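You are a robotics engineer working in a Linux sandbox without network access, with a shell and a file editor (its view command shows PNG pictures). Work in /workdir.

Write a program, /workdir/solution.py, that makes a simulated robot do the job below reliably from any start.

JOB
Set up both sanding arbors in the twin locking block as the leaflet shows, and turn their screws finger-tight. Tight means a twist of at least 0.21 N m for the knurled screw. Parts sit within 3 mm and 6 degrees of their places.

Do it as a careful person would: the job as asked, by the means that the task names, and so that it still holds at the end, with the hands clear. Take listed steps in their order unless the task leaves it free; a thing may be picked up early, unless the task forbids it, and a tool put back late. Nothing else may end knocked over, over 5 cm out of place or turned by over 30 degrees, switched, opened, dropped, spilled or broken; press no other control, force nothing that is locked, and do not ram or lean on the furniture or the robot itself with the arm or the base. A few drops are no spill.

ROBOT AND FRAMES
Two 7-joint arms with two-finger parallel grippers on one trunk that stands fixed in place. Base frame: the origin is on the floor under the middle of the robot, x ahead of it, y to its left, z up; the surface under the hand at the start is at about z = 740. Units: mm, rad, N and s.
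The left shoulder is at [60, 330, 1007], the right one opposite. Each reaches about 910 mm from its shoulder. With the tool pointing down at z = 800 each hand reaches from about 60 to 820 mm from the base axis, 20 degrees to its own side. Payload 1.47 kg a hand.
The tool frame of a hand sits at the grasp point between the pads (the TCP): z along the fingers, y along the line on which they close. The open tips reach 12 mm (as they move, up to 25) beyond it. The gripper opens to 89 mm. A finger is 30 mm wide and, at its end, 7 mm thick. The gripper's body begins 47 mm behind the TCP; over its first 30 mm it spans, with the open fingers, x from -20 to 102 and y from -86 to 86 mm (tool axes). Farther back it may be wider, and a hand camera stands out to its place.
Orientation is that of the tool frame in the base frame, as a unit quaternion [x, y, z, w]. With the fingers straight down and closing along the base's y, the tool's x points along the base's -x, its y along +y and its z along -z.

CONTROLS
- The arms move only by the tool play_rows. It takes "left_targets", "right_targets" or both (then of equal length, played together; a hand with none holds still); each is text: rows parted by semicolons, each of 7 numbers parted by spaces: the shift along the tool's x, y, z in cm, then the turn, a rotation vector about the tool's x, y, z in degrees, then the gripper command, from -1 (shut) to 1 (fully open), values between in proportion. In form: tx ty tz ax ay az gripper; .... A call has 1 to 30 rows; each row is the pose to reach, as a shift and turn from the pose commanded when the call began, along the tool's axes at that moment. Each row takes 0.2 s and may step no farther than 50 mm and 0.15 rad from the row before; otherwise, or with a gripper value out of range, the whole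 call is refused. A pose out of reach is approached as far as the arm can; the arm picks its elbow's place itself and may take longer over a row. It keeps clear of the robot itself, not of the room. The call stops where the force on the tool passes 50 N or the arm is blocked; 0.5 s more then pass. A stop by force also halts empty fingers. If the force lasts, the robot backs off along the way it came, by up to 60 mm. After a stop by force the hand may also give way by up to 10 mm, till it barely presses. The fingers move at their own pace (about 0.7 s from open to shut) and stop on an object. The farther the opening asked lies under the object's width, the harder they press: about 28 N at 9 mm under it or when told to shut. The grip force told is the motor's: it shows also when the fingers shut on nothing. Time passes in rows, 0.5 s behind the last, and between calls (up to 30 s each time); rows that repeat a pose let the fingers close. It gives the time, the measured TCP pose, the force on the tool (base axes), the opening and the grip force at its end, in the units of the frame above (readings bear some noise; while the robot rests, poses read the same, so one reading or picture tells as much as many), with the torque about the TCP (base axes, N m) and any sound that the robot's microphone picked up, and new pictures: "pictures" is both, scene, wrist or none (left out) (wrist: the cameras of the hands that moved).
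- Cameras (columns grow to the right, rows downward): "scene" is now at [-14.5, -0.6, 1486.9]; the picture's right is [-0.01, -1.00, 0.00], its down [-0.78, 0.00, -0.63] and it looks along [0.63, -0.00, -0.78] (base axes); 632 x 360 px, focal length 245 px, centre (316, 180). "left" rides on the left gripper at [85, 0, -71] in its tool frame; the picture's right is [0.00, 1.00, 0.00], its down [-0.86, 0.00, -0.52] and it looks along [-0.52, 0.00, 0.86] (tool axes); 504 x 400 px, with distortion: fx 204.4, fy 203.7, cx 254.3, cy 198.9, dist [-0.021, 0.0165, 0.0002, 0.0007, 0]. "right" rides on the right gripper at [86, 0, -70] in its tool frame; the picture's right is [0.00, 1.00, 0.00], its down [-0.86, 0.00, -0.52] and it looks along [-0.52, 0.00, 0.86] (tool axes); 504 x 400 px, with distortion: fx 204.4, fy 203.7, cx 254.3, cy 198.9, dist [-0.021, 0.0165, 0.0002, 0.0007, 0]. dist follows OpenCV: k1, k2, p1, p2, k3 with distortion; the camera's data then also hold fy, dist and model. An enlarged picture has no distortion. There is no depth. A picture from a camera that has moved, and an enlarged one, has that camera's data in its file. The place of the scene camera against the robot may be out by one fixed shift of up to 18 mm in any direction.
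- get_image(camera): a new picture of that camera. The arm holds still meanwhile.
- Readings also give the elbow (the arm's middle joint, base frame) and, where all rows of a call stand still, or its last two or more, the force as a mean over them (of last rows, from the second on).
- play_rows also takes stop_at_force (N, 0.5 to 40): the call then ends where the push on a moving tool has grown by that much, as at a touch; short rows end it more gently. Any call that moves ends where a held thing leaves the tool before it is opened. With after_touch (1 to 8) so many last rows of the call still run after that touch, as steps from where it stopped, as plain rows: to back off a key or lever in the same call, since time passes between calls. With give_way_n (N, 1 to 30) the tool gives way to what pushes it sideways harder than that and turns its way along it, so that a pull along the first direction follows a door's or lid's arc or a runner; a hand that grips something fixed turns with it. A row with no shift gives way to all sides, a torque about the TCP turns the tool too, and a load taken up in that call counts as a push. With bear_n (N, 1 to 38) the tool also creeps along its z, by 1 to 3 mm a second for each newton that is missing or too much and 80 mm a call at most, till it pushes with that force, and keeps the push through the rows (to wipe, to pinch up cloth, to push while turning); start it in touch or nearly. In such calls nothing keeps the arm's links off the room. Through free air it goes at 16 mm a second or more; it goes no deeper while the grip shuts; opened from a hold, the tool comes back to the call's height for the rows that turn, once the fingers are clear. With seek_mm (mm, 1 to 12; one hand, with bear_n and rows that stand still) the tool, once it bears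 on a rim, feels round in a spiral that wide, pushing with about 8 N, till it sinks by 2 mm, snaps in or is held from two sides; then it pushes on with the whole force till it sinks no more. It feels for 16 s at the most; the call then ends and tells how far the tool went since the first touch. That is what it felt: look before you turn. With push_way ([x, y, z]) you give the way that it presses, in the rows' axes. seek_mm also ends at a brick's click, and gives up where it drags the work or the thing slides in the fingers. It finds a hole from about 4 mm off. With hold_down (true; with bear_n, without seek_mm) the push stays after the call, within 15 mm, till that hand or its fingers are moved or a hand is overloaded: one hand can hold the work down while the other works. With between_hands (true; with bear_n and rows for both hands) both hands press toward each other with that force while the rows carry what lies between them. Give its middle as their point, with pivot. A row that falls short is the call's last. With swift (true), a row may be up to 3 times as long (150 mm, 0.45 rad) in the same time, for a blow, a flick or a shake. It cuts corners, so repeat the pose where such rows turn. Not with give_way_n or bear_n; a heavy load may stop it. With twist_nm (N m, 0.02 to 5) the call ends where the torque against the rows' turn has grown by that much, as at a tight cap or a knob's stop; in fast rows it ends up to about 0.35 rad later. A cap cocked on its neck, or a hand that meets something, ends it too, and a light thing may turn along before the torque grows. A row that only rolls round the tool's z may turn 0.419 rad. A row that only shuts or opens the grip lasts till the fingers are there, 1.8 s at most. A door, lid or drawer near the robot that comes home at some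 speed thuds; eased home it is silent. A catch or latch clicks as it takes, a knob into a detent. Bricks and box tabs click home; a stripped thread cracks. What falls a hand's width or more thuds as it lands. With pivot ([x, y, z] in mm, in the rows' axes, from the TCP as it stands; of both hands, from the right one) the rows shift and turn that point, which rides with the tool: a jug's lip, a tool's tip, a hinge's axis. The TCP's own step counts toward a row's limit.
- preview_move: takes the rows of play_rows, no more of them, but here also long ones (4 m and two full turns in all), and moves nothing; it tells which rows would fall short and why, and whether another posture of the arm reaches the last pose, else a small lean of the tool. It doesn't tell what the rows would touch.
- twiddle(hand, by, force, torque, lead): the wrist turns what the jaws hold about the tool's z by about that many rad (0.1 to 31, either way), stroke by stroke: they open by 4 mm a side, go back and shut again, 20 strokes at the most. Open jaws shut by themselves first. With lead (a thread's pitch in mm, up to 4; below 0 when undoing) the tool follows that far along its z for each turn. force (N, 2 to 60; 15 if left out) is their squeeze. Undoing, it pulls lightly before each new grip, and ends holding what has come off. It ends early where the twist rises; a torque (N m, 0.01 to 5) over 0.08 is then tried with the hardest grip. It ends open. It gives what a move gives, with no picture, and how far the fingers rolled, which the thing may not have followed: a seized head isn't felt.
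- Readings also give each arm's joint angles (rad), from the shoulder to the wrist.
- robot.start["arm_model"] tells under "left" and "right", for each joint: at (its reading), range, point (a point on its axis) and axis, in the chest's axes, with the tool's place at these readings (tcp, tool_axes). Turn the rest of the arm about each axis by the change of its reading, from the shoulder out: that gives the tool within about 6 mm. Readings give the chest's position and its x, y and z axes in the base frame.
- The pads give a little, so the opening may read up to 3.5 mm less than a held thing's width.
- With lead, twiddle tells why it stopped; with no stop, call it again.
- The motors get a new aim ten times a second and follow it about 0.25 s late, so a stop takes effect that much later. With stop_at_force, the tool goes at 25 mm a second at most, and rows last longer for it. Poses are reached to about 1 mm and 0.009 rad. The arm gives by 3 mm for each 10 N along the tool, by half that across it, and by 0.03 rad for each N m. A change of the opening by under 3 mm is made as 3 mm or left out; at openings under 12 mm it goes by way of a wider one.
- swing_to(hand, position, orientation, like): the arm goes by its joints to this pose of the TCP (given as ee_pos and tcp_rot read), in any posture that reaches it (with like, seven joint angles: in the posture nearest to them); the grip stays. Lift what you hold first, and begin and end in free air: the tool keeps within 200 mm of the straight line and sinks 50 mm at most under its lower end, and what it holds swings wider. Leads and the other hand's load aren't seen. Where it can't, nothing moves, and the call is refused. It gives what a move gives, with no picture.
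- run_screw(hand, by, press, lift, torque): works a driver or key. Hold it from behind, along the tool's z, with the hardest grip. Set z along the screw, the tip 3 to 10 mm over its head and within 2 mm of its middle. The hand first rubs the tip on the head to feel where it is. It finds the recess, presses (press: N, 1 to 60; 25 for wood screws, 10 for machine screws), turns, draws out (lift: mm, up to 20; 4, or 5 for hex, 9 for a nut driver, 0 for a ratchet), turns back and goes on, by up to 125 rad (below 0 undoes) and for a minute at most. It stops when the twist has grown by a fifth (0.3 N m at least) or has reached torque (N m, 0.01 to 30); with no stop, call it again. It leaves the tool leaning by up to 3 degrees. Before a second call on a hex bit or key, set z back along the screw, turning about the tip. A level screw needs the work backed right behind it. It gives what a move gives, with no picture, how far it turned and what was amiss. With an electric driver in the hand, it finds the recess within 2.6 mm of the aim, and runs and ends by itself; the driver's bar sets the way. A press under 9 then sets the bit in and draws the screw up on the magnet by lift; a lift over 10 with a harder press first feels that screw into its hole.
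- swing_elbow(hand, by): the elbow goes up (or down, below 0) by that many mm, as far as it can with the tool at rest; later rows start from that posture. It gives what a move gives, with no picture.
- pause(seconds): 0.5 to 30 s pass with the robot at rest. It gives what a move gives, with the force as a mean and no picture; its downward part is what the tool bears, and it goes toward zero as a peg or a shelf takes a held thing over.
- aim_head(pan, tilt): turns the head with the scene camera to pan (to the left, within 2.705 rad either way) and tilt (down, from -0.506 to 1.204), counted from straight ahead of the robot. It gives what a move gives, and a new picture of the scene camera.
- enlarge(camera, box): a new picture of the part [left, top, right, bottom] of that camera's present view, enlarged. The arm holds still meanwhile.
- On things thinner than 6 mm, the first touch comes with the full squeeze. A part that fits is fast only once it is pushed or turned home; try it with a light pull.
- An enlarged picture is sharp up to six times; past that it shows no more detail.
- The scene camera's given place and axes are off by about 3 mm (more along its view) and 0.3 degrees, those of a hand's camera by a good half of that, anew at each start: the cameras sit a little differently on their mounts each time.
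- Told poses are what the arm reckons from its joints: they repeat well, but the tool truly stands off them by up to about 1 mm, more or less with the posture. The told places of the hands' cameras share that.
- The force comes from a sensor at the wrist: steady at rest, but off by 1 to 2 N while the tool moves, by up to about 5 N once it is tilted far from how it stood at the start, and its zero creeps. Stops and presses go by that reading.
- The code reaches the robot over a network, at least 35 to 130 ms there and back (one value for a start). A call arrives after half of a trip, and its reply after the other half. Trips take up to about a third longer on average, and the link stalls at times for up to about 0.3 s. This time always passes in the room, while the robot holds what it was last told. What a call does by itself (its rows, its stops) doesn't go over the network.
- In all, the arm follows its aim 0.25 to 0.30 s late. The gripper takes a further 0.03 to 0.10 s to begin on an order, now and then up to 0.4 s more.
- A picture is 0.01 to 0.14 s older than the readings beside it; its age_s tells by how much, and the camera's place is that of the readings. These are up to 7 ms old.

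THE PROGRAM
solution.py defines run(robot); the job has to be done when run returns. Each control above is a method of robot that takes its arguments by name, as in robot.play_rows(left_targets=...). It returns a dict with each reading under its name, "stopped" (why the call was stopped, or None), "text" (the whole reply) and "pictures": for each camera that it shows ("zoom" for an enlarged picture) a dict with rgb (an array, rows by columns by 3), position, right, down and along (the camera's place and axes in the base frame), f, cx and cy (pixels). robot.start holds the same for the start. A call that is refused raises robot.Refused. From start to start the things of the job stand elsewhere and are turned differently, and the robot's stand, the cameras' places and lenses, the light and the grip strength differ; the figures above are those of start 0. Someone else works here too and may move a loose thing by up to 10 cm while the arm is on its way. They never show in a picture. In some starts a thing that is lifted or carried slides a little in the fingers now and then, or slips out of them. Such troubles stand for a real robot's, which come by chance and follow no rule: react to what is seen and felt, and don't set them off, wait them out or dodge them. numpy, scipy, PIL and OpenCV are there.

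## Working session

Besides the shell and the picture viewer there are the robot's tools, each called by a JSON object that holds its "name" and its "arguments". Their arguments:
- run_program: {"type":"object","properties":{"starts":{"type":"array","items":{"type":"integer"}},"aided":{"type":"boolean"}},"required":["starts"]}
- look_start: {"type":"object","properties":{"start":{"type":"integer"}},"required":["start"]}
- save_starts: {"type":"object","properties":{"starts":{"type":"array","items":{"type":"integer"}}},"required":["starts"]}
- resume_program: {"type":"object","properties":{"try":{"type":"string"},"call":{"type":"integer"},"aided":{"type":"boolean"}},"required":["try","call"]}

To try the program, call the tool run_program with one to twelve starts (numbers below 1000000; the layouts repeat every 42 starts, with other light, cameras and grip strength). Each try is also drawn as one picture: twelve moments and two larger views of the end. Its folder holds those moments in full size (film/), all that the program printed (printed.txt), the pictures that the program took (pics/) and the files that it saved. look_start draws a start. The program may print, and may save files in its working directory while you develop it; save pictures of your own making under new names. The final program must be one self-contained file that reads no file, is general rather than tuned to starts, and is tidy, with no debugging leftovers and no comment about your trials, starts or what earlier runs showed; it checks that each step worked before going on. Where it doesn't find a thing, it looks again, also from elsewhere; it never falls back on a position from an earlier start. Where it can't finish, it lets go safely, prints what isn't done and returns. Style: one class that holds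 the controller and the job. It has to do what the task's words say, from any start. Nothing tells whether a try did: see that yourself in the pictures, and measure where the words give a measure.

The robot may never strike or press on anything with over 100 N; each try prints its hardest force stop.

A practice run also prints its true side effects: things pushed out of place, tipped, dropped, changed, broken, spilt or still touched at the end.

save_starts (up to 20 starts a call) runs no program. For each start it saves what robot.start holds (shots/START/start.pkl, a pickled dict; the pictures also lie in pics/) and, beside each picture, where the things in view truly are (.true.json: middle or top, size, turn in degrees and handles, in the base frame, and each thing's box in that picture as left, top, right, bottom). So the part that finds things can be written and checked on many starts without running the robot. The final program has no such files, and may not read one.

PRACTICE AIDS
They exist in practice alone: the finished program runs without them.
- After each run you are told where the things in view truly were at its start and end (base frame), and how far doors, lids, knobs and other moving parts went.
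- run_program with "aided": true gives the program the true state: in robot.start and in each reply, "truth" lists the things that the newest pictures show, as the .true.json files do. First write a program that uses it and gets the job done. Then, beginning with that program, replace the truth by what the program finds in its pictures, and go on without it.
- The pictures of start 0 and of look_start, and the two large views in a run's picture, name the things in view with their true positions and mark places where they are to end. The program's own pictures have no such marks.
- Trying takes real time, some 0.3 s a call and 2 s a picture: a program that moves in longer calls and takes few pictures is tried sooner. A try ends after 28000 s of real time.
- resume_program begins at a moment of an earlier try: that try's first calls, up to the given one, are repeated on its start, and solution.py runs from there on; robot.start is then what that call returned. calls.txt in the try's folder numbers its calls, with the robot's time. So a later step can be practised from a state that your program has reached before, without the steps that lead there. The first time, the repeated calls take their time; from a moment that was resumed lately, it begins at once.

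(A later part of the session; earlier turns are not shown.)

```bash
cd /workdir; grep -h "TRIAL\|SETBACK\|STEP" runs/025_start4[56]/log.txt | cut -c1-140
```

```text
[28] === STEP B arbor
[106] TRIAL 0 0 0 7.4 [0.62 1.38] seek 0.2 5 [-0.48  1.68] [1.4, -0.9, -3.1]
[119] TRIAL 2 0 0 7.8 [2.22 0.38] seek 0.3 7 [3.12 1.48] [-0.4, -1.2, -3.0]
[130] TRIAL -2 0 0 7.8 [-1.18 -1.02] seek 0.8 7 [ 1.52 -2.52] [1.0, 0.9, -3.1]
[141] TRIAL 0 2 0 6.5 [0.12 0.38] seek -0.2 5 [0.62 0.38] [0.8, 0.0, -2.5]
[160] TRIAL 0 -2 0 7.9 [ 0.82 -1.52] seek 0.7 14 [ 0.32 -3.32] [1.3, 1.5, -4.0]
[179] TRIAL 0 3.5 0 6.8 [0.42 1.28] seek 0.6 14 [ 2.32 -1.42] [0.7, 0.4, -2.9]
[200] TRIAL 0 -3.5 0 8.0 [ 0.52 -2.72] seek 0.8 15 [ 0.22 -5.62] [1.2, 0.4, -3.6]
[215] TRIAL 0 0 3 6.2 [ 0.52 -0.82] seek -1.3 10 [1.32 0.68] [-0.1, -0.5, -3.4]
[220] TRIAL 0 0 -3 -1.1 [ 0.62 -0.22]
[244] TRIAL 0 0 6 7.0 [ 0.62 -0.82] seek 5.9 17 [ 1.62 -1.32] [-1.2, 2.3, 0.5]
[255] TRIAL 0 0 -6 4.5 [ 0.22 -2.42] seek -1.4 4 [ 0.92 -1.02] [0.5, 0.6, -4.0]
[279] TRIAL 0 0 10 5.9 [ 0.62 -0.12] seek 5.8 17 [1.42 0.28] [-2.8, 1.1, 1.3]
[296] TRIAL 0 0 0 5.6 [ 0.42 -0.32] seek -0.6 12 [-0.18 -3.32] [0.6, 0.4, -4.0]
[301] === STEP A arbor
[335] TRIAL 0 0 0 7.6 [ 0.41 -0.08] seek -0.2 4 [ 0.21 -0.58] [-0.2, 0.6, -3.3]
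[340] TRIAL 2 0 0 -0.2 [ 1.71 -0.48]
[346] TRIAL -2 0 0 -0.1 [-0.49 -0.48]
[369] TRIAL 0 2 0 7.8 [0.41 1.32] seek 7.7 17 [-0.19  1.92] [-1.0, -4.6, 2.7]
[384] TRIAL 0 -2 0 8.3 [ 1.71 -1.98] seek 2.2 9 [5.61 1.92] [0.3, -0.9, -3.8]
[406] TRIAL 0 3.5 0 8.4 [0.61 1.72] seek 8.3 17 [-1.69  1.22] [1.4, -3.9, 1.3]
[423] TRIAL 0 -3.5 0 8.7 [ 1.61 -2.78] seek 0.8 12 [ 0.91 -2.58] [0.3, 0.0, -4.0]
[428] TRIAL 0 0 3 0.6 [ 0.41 -0.08]
[448] TRIAL 0 0 -3 7.7 [-0.09  0.22] seek 1.0 14 [2.51 1.02] [0.2, -1.3, -3.0]
[453] TRIAL 0 0 6 0.4 [ 0.51 -0.48]
[476] TRIAL 0 0 -6 7.4 [0.11 0.22] seek 6.7 17 [ 0.71 -1.38] [2.8, -1.5, 2.8]
[488] TRIAL 0 0 10 7.3 [-0.39  0.22] seek -0.3 5 [-0.39 -0.88] [0.6, 0.4, -4.1]
[511] TRIAL 0 0 0 7.0 [-0.19 -0.18] seek 1.4 17 [-6.59 -1.08] [1.0, -0.4, -0.3]
[27] === STEP B arbor
[97] TRIAL 0 0 0 0.2 [ 0.29 -0.6 ]
[103] TRIAL 2 0 0 0.1 [ 1.29 -1.1 ]
[108] TRIAL -2 0 0 0.8 [-0.21 -0.4 ]
[114] TRIAL 0 2 0 1.2 [0.39 1.1 ]
[129] TRIAL 0 -2 0 8.3 [ 0.49 -2.1 ] seek 0.6 9 [1.19 0.6 ] [-0.5, -0.4, -3.8]
[147] TRIAL 0 3.5 0 8.7 [0.39 1.9 ] seek 0.5 12 [ 1.19 -1.8 ] [-0.9, -0.1, -4.7]
[161] TRIAL 0 -3.5 0 8.5 [ 0.39 -3.2 ] seek 0.7 10 [ 3.09 -1.2 ] [-0.5, -1.1, -3.2]
[178] TRIAL 0 0 3 8.0 [-0.01 -0.6 ] seek 0.3 11 [ 1.69 -0.9 ] [-0.9, 0.6, -4.1]
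[183] TRIAL 0 0 -3 -0.2 [ 0.59 -1.  ]
[206] TRIAL 0 0 6 7.7 [ 0.69 -0.  ] seek 4.7 17 [-2.31  6.  ] [1.5, -0.5, -3.5]
[217] TRIAL 0 0 -6 6.9 [0.29 0.3 ] seek -0.3 5 [ 0.39 -0.1 ] [0.7, -1.0, -3.2]
[241] TRIAL 0 0 10 7.4 [0.69 0.3 ] seek 7.5 17 [0.09 1.5 ] [2.5, -1.5, 2.0]
[253] TRIAL 0 0 0 6.6 [0.29 0.3 ] seek 0.0 6 [-0.51  0.9 ] [1.5, -0.4, -3.7]
[257] === STEP A arbor
[287] TRIAL 0 0 0 0.1 [ 0.63 -0.26]
[292] TRIAL 2 0 0 0.5 [ 2.03 -0.16]
[298] TRIAL -2 0 0 0.1 [-1.07 -0.36]
[307] TRIAL 0 2 0 6.1 [-0.67  0.64] seek -0.0 3 [-0.37  0.24] [0.1, -1.3, -4.8]
[329] TRIAL 0 -2 0 24.4 [ 0.23 -0.86] seek 25.1 17 [-1.67 -1.46] [2.9, 1.9, 0.1]
[332] SETBACK Setback('the left hand did not get where it was sent')
[373] === STEP A arbor
[427] TRIAL 0 0 0 6.3 [-0.57 -0.61] seek 0.5 18 [ 1.43 -0.91] [-3.7, 1.8, 1.1]
[440] TRIAL 2 0 0 8.3 [ 3.23 -1.81] seek 0.4 9 [0.73 0.89] [-0.7, 0.3, -5.3]
[445] TRIAL -2 0 0 -0.2 [-1.17 -0.11]
[457] TRIAL 0 2 0 7.6 [0.53 0.99] seek -0.2 7 [-0.37 -1.71] [0.4, -0.3, -5.1]
[472] TRIAL 0 -2 0 7.7 [ 0.63 -1.51] seek -0.6 9 [-0.37  0.19] [-0.4, 0.0, -5.1]
[494] TRIAL 0 3.5 0 7.4 [0.13 1.59] seek 7.6 17 [-1.77  1.89] [1.7, -2.3, 1.3]
[508] TRIAL 0 -3.5 0 7.9 [ 1.03 -2.71] seek -0.8 9 [ 0.53 -0.11] [-0.1, -0.4, -5.3]
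[514] TRIAL 0 0 3 -0.7 [-0.17  0.29]
[519] TRIAL 0 0 -3 -1.0 [-0.27  0.49]
[531] TRIAL 0 0 6 7.1 [ 0.53 -0.51] seek -0.9 7 [-0.47 -0.61] [0.6, -0.1, -4.4]
[546] TRIAL 0 0 -6 6.6 [-0.37 -0.51] seek -0.9 10 [-0.67  0.39] [1.3, -0.5, -3.9]
[569] TRIAL 0 0 10 6.4 [-0.07 -0.31] seek 4.4 17 [-4.17 -0.11] [-0.1, 0.9, 4.6]
[576] TRIAL 0 0 0 -1.5 [ 0.33 -0.01]
```

```bash
cd /workdir; for s in 43 44 46 48 53; do echo "#### $s"; grep -B14 "SETBACK" runs/024_start$s/log.txt | grep -v "locate\|pic \|stock\|plan\|newkey" | sed -E 's/ j \[[^]]*\]//; s/.push_way.: \[[^]]*\]//; s/ Tz [-0-9.]*//' | cut -c1-130 | awk '{a[NR]=$0} END{for(i=1;i<=NR;i++) if(a[i]~/SETBACK/){for(k=i-9;k<=i;k++) if(k>0 && a[k]!="--") print a[k]; print ""}}' ; done | head -120
```

```text
#### 43
[271]   . r [408.6, -29.3, 1010.0] yaw 21 F [0.2, 0.2, 0.2] w 88.7 0.0   
[273]   . r [408.8, -30.0, 989.7] yaw 23 F [0.2, 0.3, 0.4] w 49.9 0.0   
[275]   . r [408.7, -29.3, 865.9] yaw 23 F [0.3, 0.0, 0.5] w 49.9 0.1   
[278]   . r [409.2, -29.5, 813.5] yaw 23 F [0.2, -0.5, 0.1] w 49.9 0.1 {'stop_at_force': 7}  
[279]   . r [408.9, -30.0, 812.1] yaw 23 F [0.2, -0.3, 0.2] w 49.9 0.0   
[283]   . r [409.0, -30.4, 766.0] yaw 23 F [0.2, 0.0, 0.1] w 49.9 0.0 {'stop_at_force': 7}  
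[284]   . r [408.9, -30.4, 766.0] yaw 23 F [0.6, -0.1, 0.3] w 0.0 22.3   
[284] grasp 36 0.0 22.3
[285]   . r [408.9, -30.4, 766.0] yaw 23 F [0.3, -0.1, 0.5] w 49.6 0.1   
[285] SETBACK Missing('the fingers did not close on it')

[416]   . l [421.9, 55.8, 922.9] yaw -19 F [-0.1, 0.1, 0.0] w 47.6 0.1   
[418]   . l [422.1, 55.8, 981.5] yaw -19 F [-0.3, 0.0, 0.1] w 47.6 0.0   
[419]   . l [421.8, 56.4, 1010.2] yaw -19 F [-0.1, 0.0, -0.3] w 26.4 0.1   
[421]   . l [598.1, 49.6, 1009.6] yaw -8 F [0.0, -0.1, 0.4] w 26.4 0.1   
[422]   . l [597.4, 49.6, 979.1] yaw -8 F [-0.5, -0.2, -0.2] w 26.4 0.0   
[423]   . l [597.6, 49.3, 979.8] yaw -7 F [-0.1, -0.3, -0.1] w 26.4 0.1   
[426]   . l [597.8, 49.1, 925.2] yaw -7 F [-0.5, 0.0, 0.1] w 26.4 0.0 {'stop_at_force': 5}  
[426] touch silver ring -5.31 [-0.5, 0.0, 0.1]
[428]   . l [598.1, 49.3, 981.6] yaw -8 F [-0.5, -0.2, 0.0] w 26.4 0.1   
[428] SETBACK Astray('the silver ring is not on the spindle')

[753]   . r [603.8, -258.5, 1005.6] yaw -25 F [-0.3, -0.5, 0.0] w 42.0 0.1   
[754]   . r [604.0, -258.5, 1010.2] yaw -25 F [-0.2, -0.2, 0.1] w 42.0 0.2   
[756]   . r [360.1, -400.2, 1079.7] yaw -33 F [0.5, -0.4, 0.0] w 42.0 0.1   
[760]   . l [597.8, 49.3, 1002.6] yaw 118 F [-0.5, -0.4, 0.1] w 44.1 0.0   
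[761]   . l [598.0, 49.5, 1003.8] yaw 118 F [-0.6, -0.2, 0.4] w 44.1 0.1   
[762]   . l [598.0, 49.5, 1003.6] yaw 118 F [-0.6, -0.4, 0.2] w 44.1 0.1   
[764]   . l [597.5, 49.7, 1003.3] yaw 67 F [-0.3, -0.2, 0.0] w 44.1 0.1   
[765]   . l [597.5, 49.6, 1003.2] yaw 67 F [-0.2, -0.4, 0.1] w 44.1 0.0   
[766]   . l [597.5, 49.6, 1003.3] yaw 67 F [-0.3, -0.1, 0.0] w 44.1 0.1   
[766] SETBACK Astray('the screw is not in the arbor')

#### 44
[582] held washer expected [-0.2 -0.  16. ] seen [ 0.67 -0.18 14.56] tilt -0.17 1.0
[584]   . l [484.7, 34.9, 845.0] yaw -17 F [0.0, -0.1, -0.5] w 0.0 22.8  stopped in row 5 (left hand): the held thing left the too
[586]   . l [484.9, 34.7, 845.3] yaw -17 F [0.0, 0.0, -0.3] w 45.6 0.0   
[588]   . l [484.4, 35.0, 981.3] yaw -17 F [0.0, -0.2, -0.6] w 45.6 0.0   
[589]   . l [484.1, 35.2, 1009.8] yaw -17 F [-0.3, 0.1, -0.2] w 65.6 0.0   
[591]   . l [598.7, 48.1, 1009.6] yaw -8 F [-0.4, -0.1, -0.5] w 65.6 0.0   
[592]   . l [598.2, 48.7, 982.3] yaw -7 F [0.0, -0.2, 0.1] w 65.6 0.1   
[593]   . l [597.9, 48.3, 981.6] yaw -7 F [-0.1, -0.1, -0.4] w 65.6 0.1   
[593] washer None
[593] SETBACK Astray('the washer is not on the spindle')

#### 46
[251]   . l [436.5, 145.9, 844.1] yaw 7 F [-0.1, 0.3, -0.6] w 62.2 0.1   
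[254]   . l [436.6, 145.8, 980.6] yaw 7 F [-0.2, 0.5, -0.4] w 62.2 0.0   
[255]   . l [435.6, 146.1, 1010.1] yaw 7 F [-0.3, 0.3, -0.2] w 27.4 0.0   
[258]   . l [598.6, 49.8, 1009.6] yaw -7 F [-0.4, 0.5, -0.2] w 26.6 0.1   
[259]   . l [597.6, 50.4, 979.5] yaw -7 F [-0.2, 0.5, -0.4] w 26.6 0.0   
[259]   . l [597.7, 50.1, 980.2] yaw -7 F [-0.3, 0.5, -0.3] w 26.6 0.0   
[263]   . l [598.3, 49.8, 916.7] yaw -7 F [-0.4, 0.0, -0.3] w 26.6 0.1 {'stop_at_force': 5}  
[263] touch bearing -4.81 [-0.4, 0.0, -0.3]
[265]   . l [597.7, 49.9, 981.7] yaw -7 F [0.0, 0.2, -0.4] w 26.6 0.1   
[265] SETBACK Astray('the bearing is not on the spindle')

[341]   . r [497.2, -155.7, 1010.5] yaw 2 F [0.3, 0.0, -0.2] w 88.4 0.0   
[342]   . r [497.4, -155.1, 990.5] yaw 4 F [0.2, -0.3, 0.1] w 49.6 0.1   
[344]   . r [496.3, -155.5, 865.9] yaw 4 F [0.2, -0.3, 0.0] w 49.6 0.1   
[347]   . r [496.7, -155.5, 814.2] yaw 4 F [0.3, -0.3, 0.1] w 49.6 0.1 {'stop_at_force': 7}  
[348]   . r [496.1, -156.5, 812.1] yaw 4 F [0.1, -0.2, 0.1] w 49.6 0.0   
[352]   . r [495.4, -156.5, 765.9] yaw 4 F [0.3, -0.1, -0.1] w 49.6 0.0 {'stop_at_force': 7}  
[353]   . r [495.6, -156.3, 766.2] yaw 4 F [0.2, -0.1, 0.0] w 0.0 22.5   
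[353] grasp 36 0.0 22.5
[354]   . r [495.6, -156.3, 766.1] yaw 4 F [0.2, -0.1, 0.1] w 50.3 0.1   
[354] SETBACK Missing('the fingers did not close on it')

[581]   . r [417.1, -32.5, 938.1] yaw 22 F [0.0, -0.7, 0.1] w 47.7 0.0   
[582]   . r [416.9, -32.4, 981.0] yaw 22 F [-0.4, -0.5, 0.2] w 47.7 0.1   
[584]   . r [417.0, -33.1, 1010.2] yaw 22 F [-0.4, -0.8, 0.2] w 26.3 0.1   
[586]   . r [598.3, -82.1, 1009.6] yaw 5 F [-0.5, -0.4, 0.2] w 26.3 0.1   
[587]   . r [597.6, -81.4, 980.0] yaw 5 F [-0.3, -0.3, -0.2] w 26.3 0.0   
[588]   . r [597.7, -81.4, 980.3] yaw 5 F [-0.3, -0.4, 0.2] w 26.3 0.1   
[591]   . r [597.7, -81.4, 927.1] yaw 5 F [-0.2, -0.8, 0.4] w 26.3 0.1 {'stop_at_force': 5}  
[591] touch silver ring -5.41 [-0.2, -0.8, 0.4]
[593]   . r [597.8, -81.9, 980.9] yaw 5 F [-0.4, -0.6, 0.2] w 26.3 0.1   
[593] SETBACK Astray('the silver ring is not on the spindle')

#### 48
[170] spindle right A [597.79  48.22 929.  ]
[171]   . r [597.7, 49.5, 1010.1] yaw 15 F [0.0, -0.2, 0.2] w 66.0 0.1   
[173]   . r [490.9, -65.2, 1008.9] yaw 12 F [-0.5, -0.2, 0.2] w 88.8 0.0   
[174]   . r [490.5, -63.4, 1010.3] yaw 12 F [0.2, -0.1, 0.0] w 88.8 0.1   
[176]   . r [489.4, -64.9, 989.4] yaw 22 F [0.0, 0.0, 0.3] w 49.9 0.0   
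[178]   . r [489.0, -65.3, 865.6] yaw 22 F [-0.4, -0.2, 0.3] w 49.9 0.0   
[181]   . r [488.6, -65.5, 814.1] yaw 22 F [-0.2, 0.2, 0.1] w 49.9 0.1 {'stop_at_force': 7}  
[181] SETBACK Missing('the black ring is no longer there')

#### 53
[516] touch silver ring 0.49 [0.3, -0.5, -0.6]
[517]   . r [597.5, -83.7, 981.5] yaw 5 F [0.2, -0.5, -0.6] w 27.3 0.0   
[517] === STEP B green drum
[519]   . r [597.6, -84.4, 1009.8] yaw 5 F [-0.1, 0.1, -0.6] w 27.3 0.1   
[522]   . r [544.3, -302.5, 1009.9] yaw -17 F [0.3, -0.3, -0.6] w 88.8 0.0   
[524]   . r [544.5, -303.6, 1009.8] yaw -17 F [0.4, -0.2, -0.9] w 88.8 0.1   
[526]   . r [544.5, -303.6, 989.2] yaw -14 F [0.2, -0.5, -0.8] w 69.9 0.0   
[528]   . r [545.3, -303.9, 864.8] yaw -14 F [0.1, -0.6, -0.5] w 69.9 0.0   
[531]   . r [545.8, -303.6, 812.9] yaw -14 F [-0.1, -0.4, -0.9] w 69.9 0.0 {'stop_at_force': 7}  
[531] SETBACK Missing('the green drum is no longer there')
```

```bash
cd /workdir && wc -l dev/main.py && sed -n 1,480p dev/main.py
```

```text
1408 dev/main.py
"""Sets up the two sanding arbors in the twin locking block as the leaflet shows.

Lengths are in mm and angles in degrees unless a name says otherwise.
"""
from contextlib import suppress
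from functools import cache

import cv2
import numpy as np
from scipy.ndimage import gaussian_filter1d, maximum_filter, uniform_filter1d
from scipy.optimize import least_squares
from scipy.spatial.transform import Rotation

TABLE = 740.0
UP = np.array([0.0, 0.0, 1.0])
DOWN = np.diag([-1.0, 1.0, -1.0])
SIDE = {"left": 1.0, "right": -1.0}
OTHER = {"left": "right", "right": "left"}

# Loose parts. rims: (radius, depth under the top) of the edges that show from above.
# band: the radii between which the top has its colour.
DRUM_RIMS = ((11.15, 0), (16.75, 0))
PARTS = {
    "red drum": dict(width=56, height=20, rims=DRUM_RIMS, band=(19, 25), colour="red"),
    "blue drum": dict(width=56, height=20, rims=DRUM_RIMS, band=(19, 25), colour="blue"),
    "green drum": dict(width=56, height=18, rims=DRUM_RIMS, band=(19, 25), colour="green"),
    "bearing": dict(width=50, height=12, rims=((11.2, 0), (21.35, 0), (24.15, 0)), band=(16, 19.5), colour="orange"),
    "silver ring": dict(width=36, height=9, rims=((11.15, 0), (17.25, 0)), band=(12.7, 16), colour="steel"),
    "black ring": dict(width=36, height=15, rims=((11.15, 0), (17.85, 0), (17.85, 14.5)), band=(12.7, 16),
                       colour="black"),
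    "washer": dict(width=34, height=10, rims=((4.45, 0), (16.2, 0)), band=(7, 14), colour="yellow"),
    "upturned washer": dict(width=34, height=10, rims=((11.3, 0), (16.4, 0)), band=(12.5, 15.5), colour="yellow"),
    "screw": dict(width=28, height=17, rims=((3.1, 0), (13.75, 0), (13.75, 12)), band=(6, 11), colour="black"),
    "upturned screw": dict(width=28, height=20, grip=8),
    "lying screw": dict(width=28, height=17.6),
}
RIMMED = [kind for kind, part in PARTS.items() if "rims" in part]
# Colours as (hue, its tolerance, least saturation) in the plane of log(red/green) and log(blue/green).
HUES = {"red": (-14, 24, 0.35), "blue": (125, 35, 0.25), "green": (-135, 35, 0.25),
        "orange": (-55, 22, 0.42), "yellow": (-80, 24, 0.55), "wood": (-48, 16, 0.17)}
# The leaflet's steps 3 to 5, in their order.
RECIPE = (("A", "black ring"), ("A", "bearing"), ("B", "silver ring"), ("B", "blue drum"),
          ("A", "silver ring"), ("A", "red drum"), ("B", "silver ring"), ("B", "green drum"),
          ("A", "washer"), ("B", "washer"))

SOCKET_RIMS = ((16.3, 0), (20.75, 0))
SOCKET_Z = TABLE + 88
SOCKET_PITCH = 132.0
SPINDLE_RIMS = ((4.97, 0), (9.55, 0))
COLLAR_RIMS = ((18.3, 59.5),)
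SPINDLE_LENGTH = 59.5
ARBOR_STAND_TOP = TABLE + 181     # top of an arbor that stands in its stand
ARBOR_SEATED_TOP = TABLE + 189    # and of one that is locked in the block
SCREW_STAND_TOP = TABLE + 43      # top of a screw that stands in its stand
SCREW_LENGTH = 37.0
# The screw as cylinders: radius, and from where to where along its axis, from the middle of its head.
SCREW_SHAPE = ((13.8, 6, -6), (8.0, -6, -11), (4.0, -11, -31))
# The ways in which a screw comes to rest: the tilt of its axis, and the height of the middle of its head.
SCREW_RESTS = {"screw": (0, 31.0), "upturned screw": (180, 6.0), "lying screw": (67, 15.2)}
SCREW_STAND_HEIGHT = 26.0
THREAD_PITCH = 1.25
TIGHT_NM = 0.27                   # the job asks for 0.21; the rest allows for the wrist sensor
FIRM_NM = 0.4
SNUG_NM = 0.35                    # what twiddle is asked for; its quick strokes overrate the twist
SOFT_SQUEEZE = 5.0
TRAVEL_Z = TABLE + 270
MEETING = np.array([490.0, 0.0, TABLE + 360])
LEANS = (0.0, 12.0, -12.0, 24.0, -24.0)

# The arm: shoulder to wrist when stretched, and the wrist's place behind and beside the TCP.
ARM_SPAN, WRIST_BEHIND, WRIST_BESIDE = 651.0, 247.0, 76.0


class Setback(Exception):
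    """A step did not work and may be tried again."""


class Missing(Setback):
    """A thing is not where it was."""


class Slipped(Missing):
    """A thing has left the fingers."""


class Astray(Missing):
    """A part is not on the arbor where it was let go."""


class GiveUp(Exception):
    """The job cannot be carried on."""


class ArborJob:
    """Controls both arms, reads their cameras and carries out the leaflet's steps."""

    def __init__(self, robot):
        self.robot = robot
        self.state = robot.start
        self.aim = {hand: self.pose(hand) for hand in SIDE}
        self.opening = {hand: 89.0 for hand in SIDE}
        self.held = {hand: None for hand in SIDE}
        self.roll_zero = {hand: self.state[hand + "_joint angles"][6] for hand in SIDE}
        self.shoulder = {hand: np.add(self.state["chest position"], self.state["arm_model"][hand]["point"][0])
                         for hand in SIDE}
        self.mount = {hand: self.read_mount(hand) for hand in SIDE}
        self.camera_error = {}
        self.table_colour = {}
        self.sockets = {}
        self.spindles = {hand: {} for hand in SIDE}
        self.stacks = {"A": [], "B": []}
        self.overviews = []
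        self.things = []
        self.stands = {}
        self.to_do = []
        self.failed_grasps = []
        self.placed_by = None

    # ------------------------------------------------------------------ moving

    def pose(self, hand):
        return (np.array(self.state[hand + "_ee_pos"], float),
                Rotation.from_quat(self.state[hand + "_tcp_rot"]).as_matrix())

    def place_of(self, hand):
        return self.pose(hand)[0]

    @staticmethod
    def turn(axis, degrees):
        return Rotation.from_euler(axis, degrees, degrees=True).as_matrix()

    def attitude(self, yaw, lean=0.0):
        """The tool pointing down, turned by yaw, and tipped about its closing line so that the camera rises."""
        return self.turn("z", yaw) @ DOWN @ self.turn("y", lean)

    def wrist_yaw(self, hand, place, roll=20.0):
        """The yaw at this place with the last joint rolled so far from its stop."""
        return float(np.degrees(np.arctan2(*(place - self.shoulder[hand])[1::-1]))) + SIDE[hand] * roll

    def spare_reach(self, hand, place, rot):
        """How far the arm is from being stretched in this pose."""
        out = place - self.shoulder[hand]
        beside = out - (out @ rot[:, 2]) * rot[:, 2]
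        wrist = out - WRIST_BEHIND * rot[:, 2] - WRIST_BESIDE * beside / np.linalg.norm(beside)
        return ARM_SPAN - float(np.linalg.norm(wrist))

    def ceiling(self, hand, place, rot, z):
        """The highest pose over this place, up to z, that the arm reaches."""
        while z > place[2] and self.spare_reach(hand, np.array([*place[:2], z]), rot) < 8:
            z -= 3
        return np.array([*place[:2], max(z, place[2])])

    def drawn_in(self, hand, place, rots=(DOWN,)):
        """The place, or the nearest one toward the shoulder that the hand reaches however it is turned in rots."""
        place = np.array(place, float)
        while min(self.spare_reach(hand, place, rot) for rot in rots) < 12:
            place[:2] += 0.01 * (self.shoulder[hand] - place)[:2]
        return place

    def stances(self, hand, place):
        """The leans with which the hand reaches this place, least first, each with the yaw that points it outward."""
        yaws = {lean: self.wrist_yaw(hand, place, 180 if lean > 0 else 20) for lean in LEANS}
        reached = {lean: yaw for lean, yaw in yaws.items() if self.spare_reach(hand, place, self.attitude(yaw, lean)) > 12}
        return reached or {30.0: self.wrist_yaw(hand, place, 180)}

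    def yaw_of(self, hand):
        """The hand's turn about the vertical, with the full turns counted by the last joint."""
        closing = self.aim[hand][1][:, 1]
        yaw = np.degrees(np.arctan2(-closing[0], closing[1]))
        by_joint = SIDE[hand] * np.degrees(self.state[hand + "_joint angles"][6] - self.roll_zero[hand])
        return yaw + 360 * np.round((by_joint - yaw) / 360)

    @staticmethod
    def tip_length(opening):
        """How far the finger tips reach beyond the TCP at this opening."""
        return float(np.interp(opening, (22, 36, 48, 57, 66, 89), (25.3, 24.5, 23.1, 21.7, 19.8, 12.7)))

    def play(self, hand, poses, **options):
        """Plays poses given in the base frame; returns why the call stopped, or None."""
        start, start_rot = self.aim[hand]
        grip = np.clip(self.opening[hand] / 44.5 - 1, -1, 1)
        rows = []
        for place, rot in poses:
            shift = start_rot.T @ (place - start) / 10
            twist = Rotation.from_matrix(start_rot.T @ rot).as_rotvec(degrees=True)
            rows.append(" ".join(f"{value:.4f}" for value in (*shift, *twist, grip)))
        self.state = self.robot.play_rows(**{hand + "_targets": "; ".join(rows)}, **options)
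        (place, rot), (wanted, wanted_rot) = self.pose(hand), poses[-1]
        miss = Rotation.from_matrix(wanted_rot.T @ rot).as_rotvec()
        if self.state["stopped"] or np.linalg.norm(place - wanted) > 2.5 or np.linalg.norm(miss) > 0.03:
            self.aim[hand] = place, rot
        else:
            self.aim[hand] = (wanted + 0.35 * (place - wanted),
                              wanted_rot @ Rotation.from_rotvec(0.35 * miss).as_matrix())
        self.dbg_state(hand, options)  #DBG
        if self.held[hand] and not self.holds(hand):
            self.held[hand] = None
            raise Slipped("it slipped out of the fingers")
        return self.state["stopped"]

    def line_of_poses(self, hand, place, yaw, lean, step, rot):
        start, start_rot = self.aim[hand]
        swing = 0.0 if yaw is None else yaw - self.yaw_of(hand)
        end_rot = rot if yaw is None else self.attitude(yaw, lean)
        rest = Rotation.from_matrix(start_rot.T @ self.turn("z", -swing) @ end_rot).as_rotvec()
        angle = abs(np.radians(swing)) + np.linalg.norm(rest)
        count = int(np.ceil(max(np.linalg.norm(place - start) / step, angle / 0.135, 1e-3)))
        paces = np.array([0.35, 0.7] + [1.0] * (count - 1) + [0.7, 0.35]) if count > 2 else np.ones(count)
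        return [(start + share * (place - start),
                 self.turn("z", share * swing) @ start_rot @ Rotation.from_rotvec(share * rest).as_matrix())
                for share in np.cumsum(paces) / paces.sum()]

    def glide(self, hand, place, yaw=None, lean=0.0, step=40.0, rot=None, **options):
        """Goes in a straight line, turning to a yaw and lean or to the axes rot; with neither it does not turn."""
        rot = self.aim[hand][1] if rot is None else rot
        for _ in range(5):
            poses = self.line_of_poses(hand, np.asarray(place, float), yaw, lean, step, rot)
            stopped = self.play(hand, poses if len(poses) <= 30 else poses[:24], **options)
            if stopped or len(poses) <= 30:
                break
        return stopped

    def move(self, hand, place, yaw=None, lean=0.0, step=40.0, rot=None):
        """A move through free air, which has to arrive."""
        rot = self.aim[hand][1] if rot is None else rot
        end_rot = rot if yaw is None else self.attitude(yaw, lean)
        for _ in range(3):
            stopped = self.glide(hand, place, yaw, lean, step, rot)
            if stopped and "force" in stopped:
                break
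            miss = Rotation.from_matrix(end_rot.T @ self.pose(hand)[1]).magnitude()
            if miss < 0.05 and np.linalg.norm(self.place_of(hand) - place) < 3:
                return
        raise Setback(f"the {hand} hand did not get where it was sent")

    def stay(self, hand, rows=1, **options):
        return self.play(hand, [self.aim[hand]] * rows, **options)

    def lower(self, hand, z, force, step=5.0):
        """Goes straight down to z or to a touch; returns how far above z it ended."""
        self.glide(hand, [*self.aim[hand][0][:2], z], step=step, stop_at_force=force)
        return self.place_of(hand)[2] - z

    def descend(self, hand, place, step=5.0):
        """Goes straight down to the height of a place where the hand should meet nothing."""
        if self.lower(hand, place[2], 7, step) > 2.5:
            raise Missing("the hand met something on the way down")

    def press(self, hand, force, **options):
        """Bears straight down, however the hand leans."""
        self.stay(hand, 3, bear_n=force, push_way=(self.aim[hand][1].T @ -UP).round(4).tolist(), **options)

    def swivel(self, hand, axis, degrees, **options):
        """Turns the hand about the upright axis through this point."""
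        place, rot = self.aim[hand]
        turns = [self.turn("z", angle) for angle in np.linspace(0, degrees, int(abs(degrees) / 4) + 2)[1:]]
        return self.play(hand, [(axis + turn @ (place - axis), turn @ rot) for turn in turns], **options)

    def rise(self, hand, z, step=30.0):
        goal = self.ceiling(hand, *self.aim[hand], z)
        if self.place_of(hand)[2] < goal[2] - 2:
            self.move(hand, goal, step=step)

    def travel(self, hand, place, yaw=None, lean=0.0, over=TRAVEL_Z):
        """Goes up, across and down; the other hand leaves the bench first."""
        other = OTHER[hand]
        yaw = self.wrist_yaw(hand, place) if yaw is None else yaw
        if SIDE[hand] * (place[1] - self.place_of(other)[1]) < 360 or SIDE[hand] * place[1] < 150:
            self.park(other)
        if np.linalg.norm(self.place_of(hand)[:2] - place[:2]) > 45 or abs(self.yaw_of(hand) - yaw) > 10:
            self.rise(hand, over)
            self.cross(hand, self.ceiling(hand, place, self.attitude(yaw, lean), over), yaw, lean)
        self.move(hand, place, yaw, lean)

    def cross(self, hand, place, yaw, lean):
        """A move above the things on the bench; a turn that would overstretch the arm is made nearer the shoulder."""
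        poses = self.line_of_poses(hand, place, yaw, lean, 40.0, None)
        if min(self.spare_reach(hand, *pose) for pose in poses) < 2:
            corner = self.drawn_in(hand, self.aim[hand][0], [rot for _, rot in poses])
            self.log("DETOUR", corner)  #DBG
            self.move(hand, corner)
            self.move(hand, corner, yaw, lean)
        self.move(hand, place, yaw, lean)

    def park(self, hand):
        rest = np.array([360.0, 400.0 * SIDE[hand], TRAVEL_Z + 70])
        if np.linalg.norm(self.place_of(hand) - rest) > 20:
            self.rise(hand, TRAVEL_Z)
            self.cross(hand, rest, self.wrist_yaw(hand, rest), 0.0)

    def is_tangled(self, hand, limit):
        """Whether the first joint has strayed from the way that the arm points, toward its stop."""
        pointing = -SIDE[hand] * np.radians(self.wrist_yaw(hand, self.place_of(hand), 0))
        return abs(self.state[hand + "_joint angles"][0] - pointing) > limit

    def untangle(self, hand):
        """Away from the bench, swings the arm into its plain posture."""
        self.park(hand)
        place, rot = self.pose(hand)
        angles = self.state[hand + "_joint angles"]
        plain = [-SIDE[hand] * np.radians(self.wrist_yaw(hand, place, 0)), -0.4, 0.0, 2.2, 0.0, 1.4, angles[6]]
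        with suppress(self.robot.Refused):
            self.state = self.robot.swing_to(hand=hand, position=place.tolist(), like=np.array(plain).tolist(),
                                             orientation=Rotation.from_matrix(rot).as_quat().tolist())
        self.aim[hand] = self.pose(hand)
        self.log("UNTANGLE", hand, angles, self.state[hand + "_joint angles"])  #DBG

    def set_fingers(self, hand, opening):
        self.held[hand] = None
        self.opening[hand] = opening
        self.stay(hand, 2)

    def grasp(self, hand, width, yaw, lean, soft=False):
        """Shuts the fingers and checks that a thing of this width is between them; a soft one is held lightly."""
        opening = self.opening[hand]
        self.set_fingers(hand, width - SOFT_SQUEEZE if soft else 0.0)
        self.log("grasp", width, self.state[hand + "_grip_width"], self.state[hand + "_gripper_force"])  #DBG
        self.held[hand] = dict(width=width, place=self.place_of(hand), yaw=yaw, lean=lean, opening=opening)
        if not self.holds(hand) or self.state[hand + "_grip_width"] > width + 2:
            self.set_fingers(hand, opening)
            raise Missing("the fingers did not close on it")

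    def holds(self, hand):
        return (self.state[hand + "_grip_width"] > 0.9 * self.held[hand]["width"] - 4
                and self.state[hand + "_gripper_force"] > 0.8)

    def put_back(self, hand):
        """Sets what the hand holds down where it was taken from."""
        origin = self.held[hand]
        try:
            self.rise(hand, TRAVEL_Z, step=10)
            above = self.ceiling(hand, origin["place"], self.attitude(origin["yaw"], origin["lean"]), TRAVEL_Z)
            self.travel(hand, above, origin["yaw"], origin["lean"])
            if self.lower(hand, origin["place"][2] - 3, 9) > 8:
                self.press(hand, 6, seek_mm=5)
        except Setback:
            self.lower(hand, TABLE + 27, 9)
        self.set_fingers(hand, origin["opening"])

    # ----------------------------------------------------------------- cameras

    def read_mount(self, hand):
        """The hand camera's place and axes in the tool frame."""
        picture = self.robot.start["pictures"][hand]
        place, rot = self.pose(hand)
        axes = np.array([picture["right"], picture["down"], picture["along"]], float)
        return dict(place=rot.T @ (np.array(picture["position"]) - place), axes=axes @ rot,
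                    f=picture["f"], cx=picture["cx"], cy=picture["cy"], size=picture["rgb"].shape[1::-1])

    def picture(self, hand, point, span):
        """An enlarged picture from a hand's camera that shows about span mm round the point."""
        mount, (place, rot) = self.mount[hand], self.pose(hand)
        ray = mount["axes"] @ (rot.T @ (np.asarray(point) - place) - mount["place"])
        middle = np.array([mount["cx"], mount["cy"]]) + mount["f"] * ray[:2] / ray[2]
        size = np.array(mount["size"], float)
        half = size / 2 * np.clip(span * mount["f"] / ray[2] / size[1], 1 / 6, 0.9)
        middle = np.clip(middle, half, size - half)
        box = [int(round(value)) for value in (*(middle - half), *(middle + half))]
        taken = self.robot.enlarge(camera=hand, box=box)["pictures"]["zoom"]
        self.dbg_pic(hand, taken)  #DBG
        return self.make_view(hand, taken)

    def make_view(self, hand, taken):
        mount = self.mount[hand]
        axes = np.array([taken["right"], taken["down"], taken["along"]], float)
        rot = axes.T @ mount["axes"]
        error = self.camera_error.get(hand, np.zeros(6))
        rgb = np.asarray(taken["rgb"], np.float32)
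        return dict(hand=hand, rgb=rgb, tone=cv2.GaussianBlur(np.log(rgb + 25), (0, 0), 0.7), rot=rot,
                    tcp=np.array(taken["position"]) - rot @ mount["place"],
                    eye=np.array(taken["position"]) + rot @ error[:3],
                    axes=axes @ Rotation.from_rotvec(rot @ error[3:]).as_matrix().T,
                    f=taken["f"], centre=np.array([taken["cx"], taken["cy"]]) - 0.5)

    @staticmethod
    def project(view, points):
        rays = (np.asarray(points) - view["eye"]) @ view["axes"].T
        return (view["centre"] + view["f"] * rays[..., :2] / np.maximum(rays[..., 2:], 1.0)).astype(np.float32)

    def sample(self, view, points, layer="tone"):
        """Picture values at a two-dimensional array of points, and which of these are in view."""
        pixels = self.project(view, points)
        inside = ((pixels >= 2) & (pixels <= np.array(view["rgb"].shape[1::-1]) - 3)).all(-1)
        return cv2.remap(view[layer], pixels, None, cv2.INTER_LINEAR, borderMode=cv2.BORDER_REPLICATE), inside

    @staticmethod
    def pixel_size(view, point):
        return float((np.asarray(point) - view["eye"]) @ view["axes"][2] / view["f"])

    @staticmethod
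    def rings_of_points(centre, radii, count=36, rot=np.eye(3)):
        angles = np.arange(count) * 2 * np.pi / count
        spokes = np.stack([np.cos(angles), np.sin(angles), np.zeros(count)], 1) @ rot.T
        return np.asarray(centre) + spokes[:, None] * np.asarray(radii, float)[:, None]

    @staticmethod
    def level_grid(half, cell):
        steps = [np.arange(-count, count + 1) * cell for count in np.ceil(np.full(2, half) / cell).astype(int)]
        return np.stack([*np.meshgrid(*steps, indexing="ij"), np.zeros((len(steps[0]), len(steps[1])))], -1)

    @staticmethod
    def at_height(view, points, z):
        """Where the lines of sight to these points pass this height."""
        rays = points - view["eye"]
        return view["eye"] + rays * (z - view["eye"][2]) / rays[..., 2:]

    def dark_field(self, view, points):
        """1 where the picture shows black steel at these points, and 0 elsewhere."""
        colours, inside = self.sample(view, points, "rgb")
        light, red, blue = np.moveaxis(self.tints(view, cv2.GaussianBlur(colours, (0, 0), 0.7)), -1, 0)
        return (inside & ((light < -0.75) | (light < -0.2) & (np.hypot(red, blue) < 0.18))).astype(np.float32)

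    def edge_field(self, view, centre, half, cell):
        """Edge directions (as doubled angles, scaled to at most 1) in a level plane."""
        grid = self.level_grid(half, cell)
        flat, inside = self.sample(view, grid + centre)
        flat = cv2.GaussianBlur(flat, (0, 0), 0.8)
        gx, gy = cv2.Sobel(flat, cv2.CV_32F, 0, 1), cv2.Sobel(flat, cv2.CV_32F, 1, 0)
        xx, yy, xy = (gx * gx).sum(-1), (gy * gy).sum(-1), (gx * gy).sum(-1)
        floor = 4 * np.median((xx + yy)[inside]) + 0.002 if inside.any() else 1.0
        scale = inside / (xx + yy + floor)
        return ((xx - yy) * scale).astype(np.float32), (2 * xy * scale).astype(np.float32), grid[..., :2]

    def match_rims(self, view, centre, reach, rims, least):
        """Places within reach of centre where level circles fit the edges: (score, place), best first."""
        centre = np.asarray(centre, float)
        cell = max(self.pixel_size(view, centre), 0.3) if np.max(reach) < 60 else 0.8
        border = max(radius for radius, _ in rims) + 2 * cell
        total = 0.0
        for depth in {depth for _, depth in rims}:
            along, across, grid = self.edge_field(view, centre - depth * UP, np.full(2, border) + reach, cell)
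            span = np.arange(-int(border / cell), int(border / cell) + 1) * cell
            x, y = np.meshgrid(span, span, indexing="ij")
            bands = [np.exp(-((np.hypot(x, y) - radius) / cell) ** 2) for radius, d in rims if d == depth]
            weight, angle = sum(band / band.sum() for band in bands) / len(rims), 2 * np.arctan2(y, x)
            total = total + (cv2.filter2D(along, -1, (weight * np.cos(angle)).astype(np.float32))
                             + cv2.filter2D(across, -1, (weight * np.sin(angle)).astype(np.float32)))
        peaks = (total == maximum_filter(total, 2 * int(4 / cell) + 1)) & (total > least)
        peaks &= (np.abs(grid) <= reach).all(-1)
        found = [(float(score), centre + [*offset, 0.0]) for score, offset in zip(total[peaks], grid[peaks])]
        return sorted(found, key=lambda match: -match[0])

    def rim_points(self, view, centre, rot, rims, reach):
        """The strongest edge near each rim, sector by sector: rows of (x, y, z, radius, depth, weight)."""
        pixel = self.pixel_size(view, centre)
        step = pixel / 4
        margin, count = 14, int(reach / step) + 1
        offsets = np.arange(-count - margin, count + margin + 1) * step
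        rows = []
        for radius, depth in rims:
            middle = centre - depth * rot[:, 2]
            values, inside = self.sample(view, self.rings_of_points(middle, radius + offsets, 240, rot))
            values = uniform_filter1d(values, 5, axis=0, mode="wrap")[::5]
            slope = np.linalg.norm(gaussian_filter1d(values, 4.0, axis=1, order=1), axis=2) * 4
            slope = slope[:, margin:-margin]
            spokes = self.rings_of_points(np.zeros(3), [1.0], 240, rot)[::5, 0]
            for spoke, profile, seen in zip(spokes, slope, inside[::5].all(1)):
                peak = int(np.argmax(profile))
                if seen and 0 < peak < 2 * count:
                    before, top, after = profile[peak - 1:peak + 2]
                    shift = peak - count + 0.5 * (before - after) / min(before - 2 * top + after, -1e-9)
                    rows.append([*(middle + (radius + shift * step) * spoke), radius, depth, min(top / 0.05, 1.0)])
        return np.array(rows).reshape(-1, 6)

    def fit_rims(self, view, centre, rims, z_doubt=0.0, tilt_doubt=0.0, rot=np.eye(3)):
        """Refines a round thing's pose from its rims; returns its top's middle, axis and the share that fits."""
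        centre = np.asarray(centre, float)
        pixel = self.pixel_size(view, centre)
        doubts = np.maximum([z_doubt, np.radians(tilt_doubt)], 1e-4)

        def pose_of(values):
            return centre + values[:3], Rotation.from_rotvec(values[3] * view["rot"][:, 1]).as_matrix() @ rot

        def gaps(values, points):
            top, frame = pose_of(values)
            middles = top - points[:, 4:5] * frame[:, 2]
            rays = points[:, :3] - view["eye"]
            lengths = (middles - view["eye"]) @ frame[:, 2] / (rays @ frame[:, 2])
            return np.linalg.norm(view["eye"] + rays * lengths[:, None] - middles, axis=1) - points[:, 3]
```

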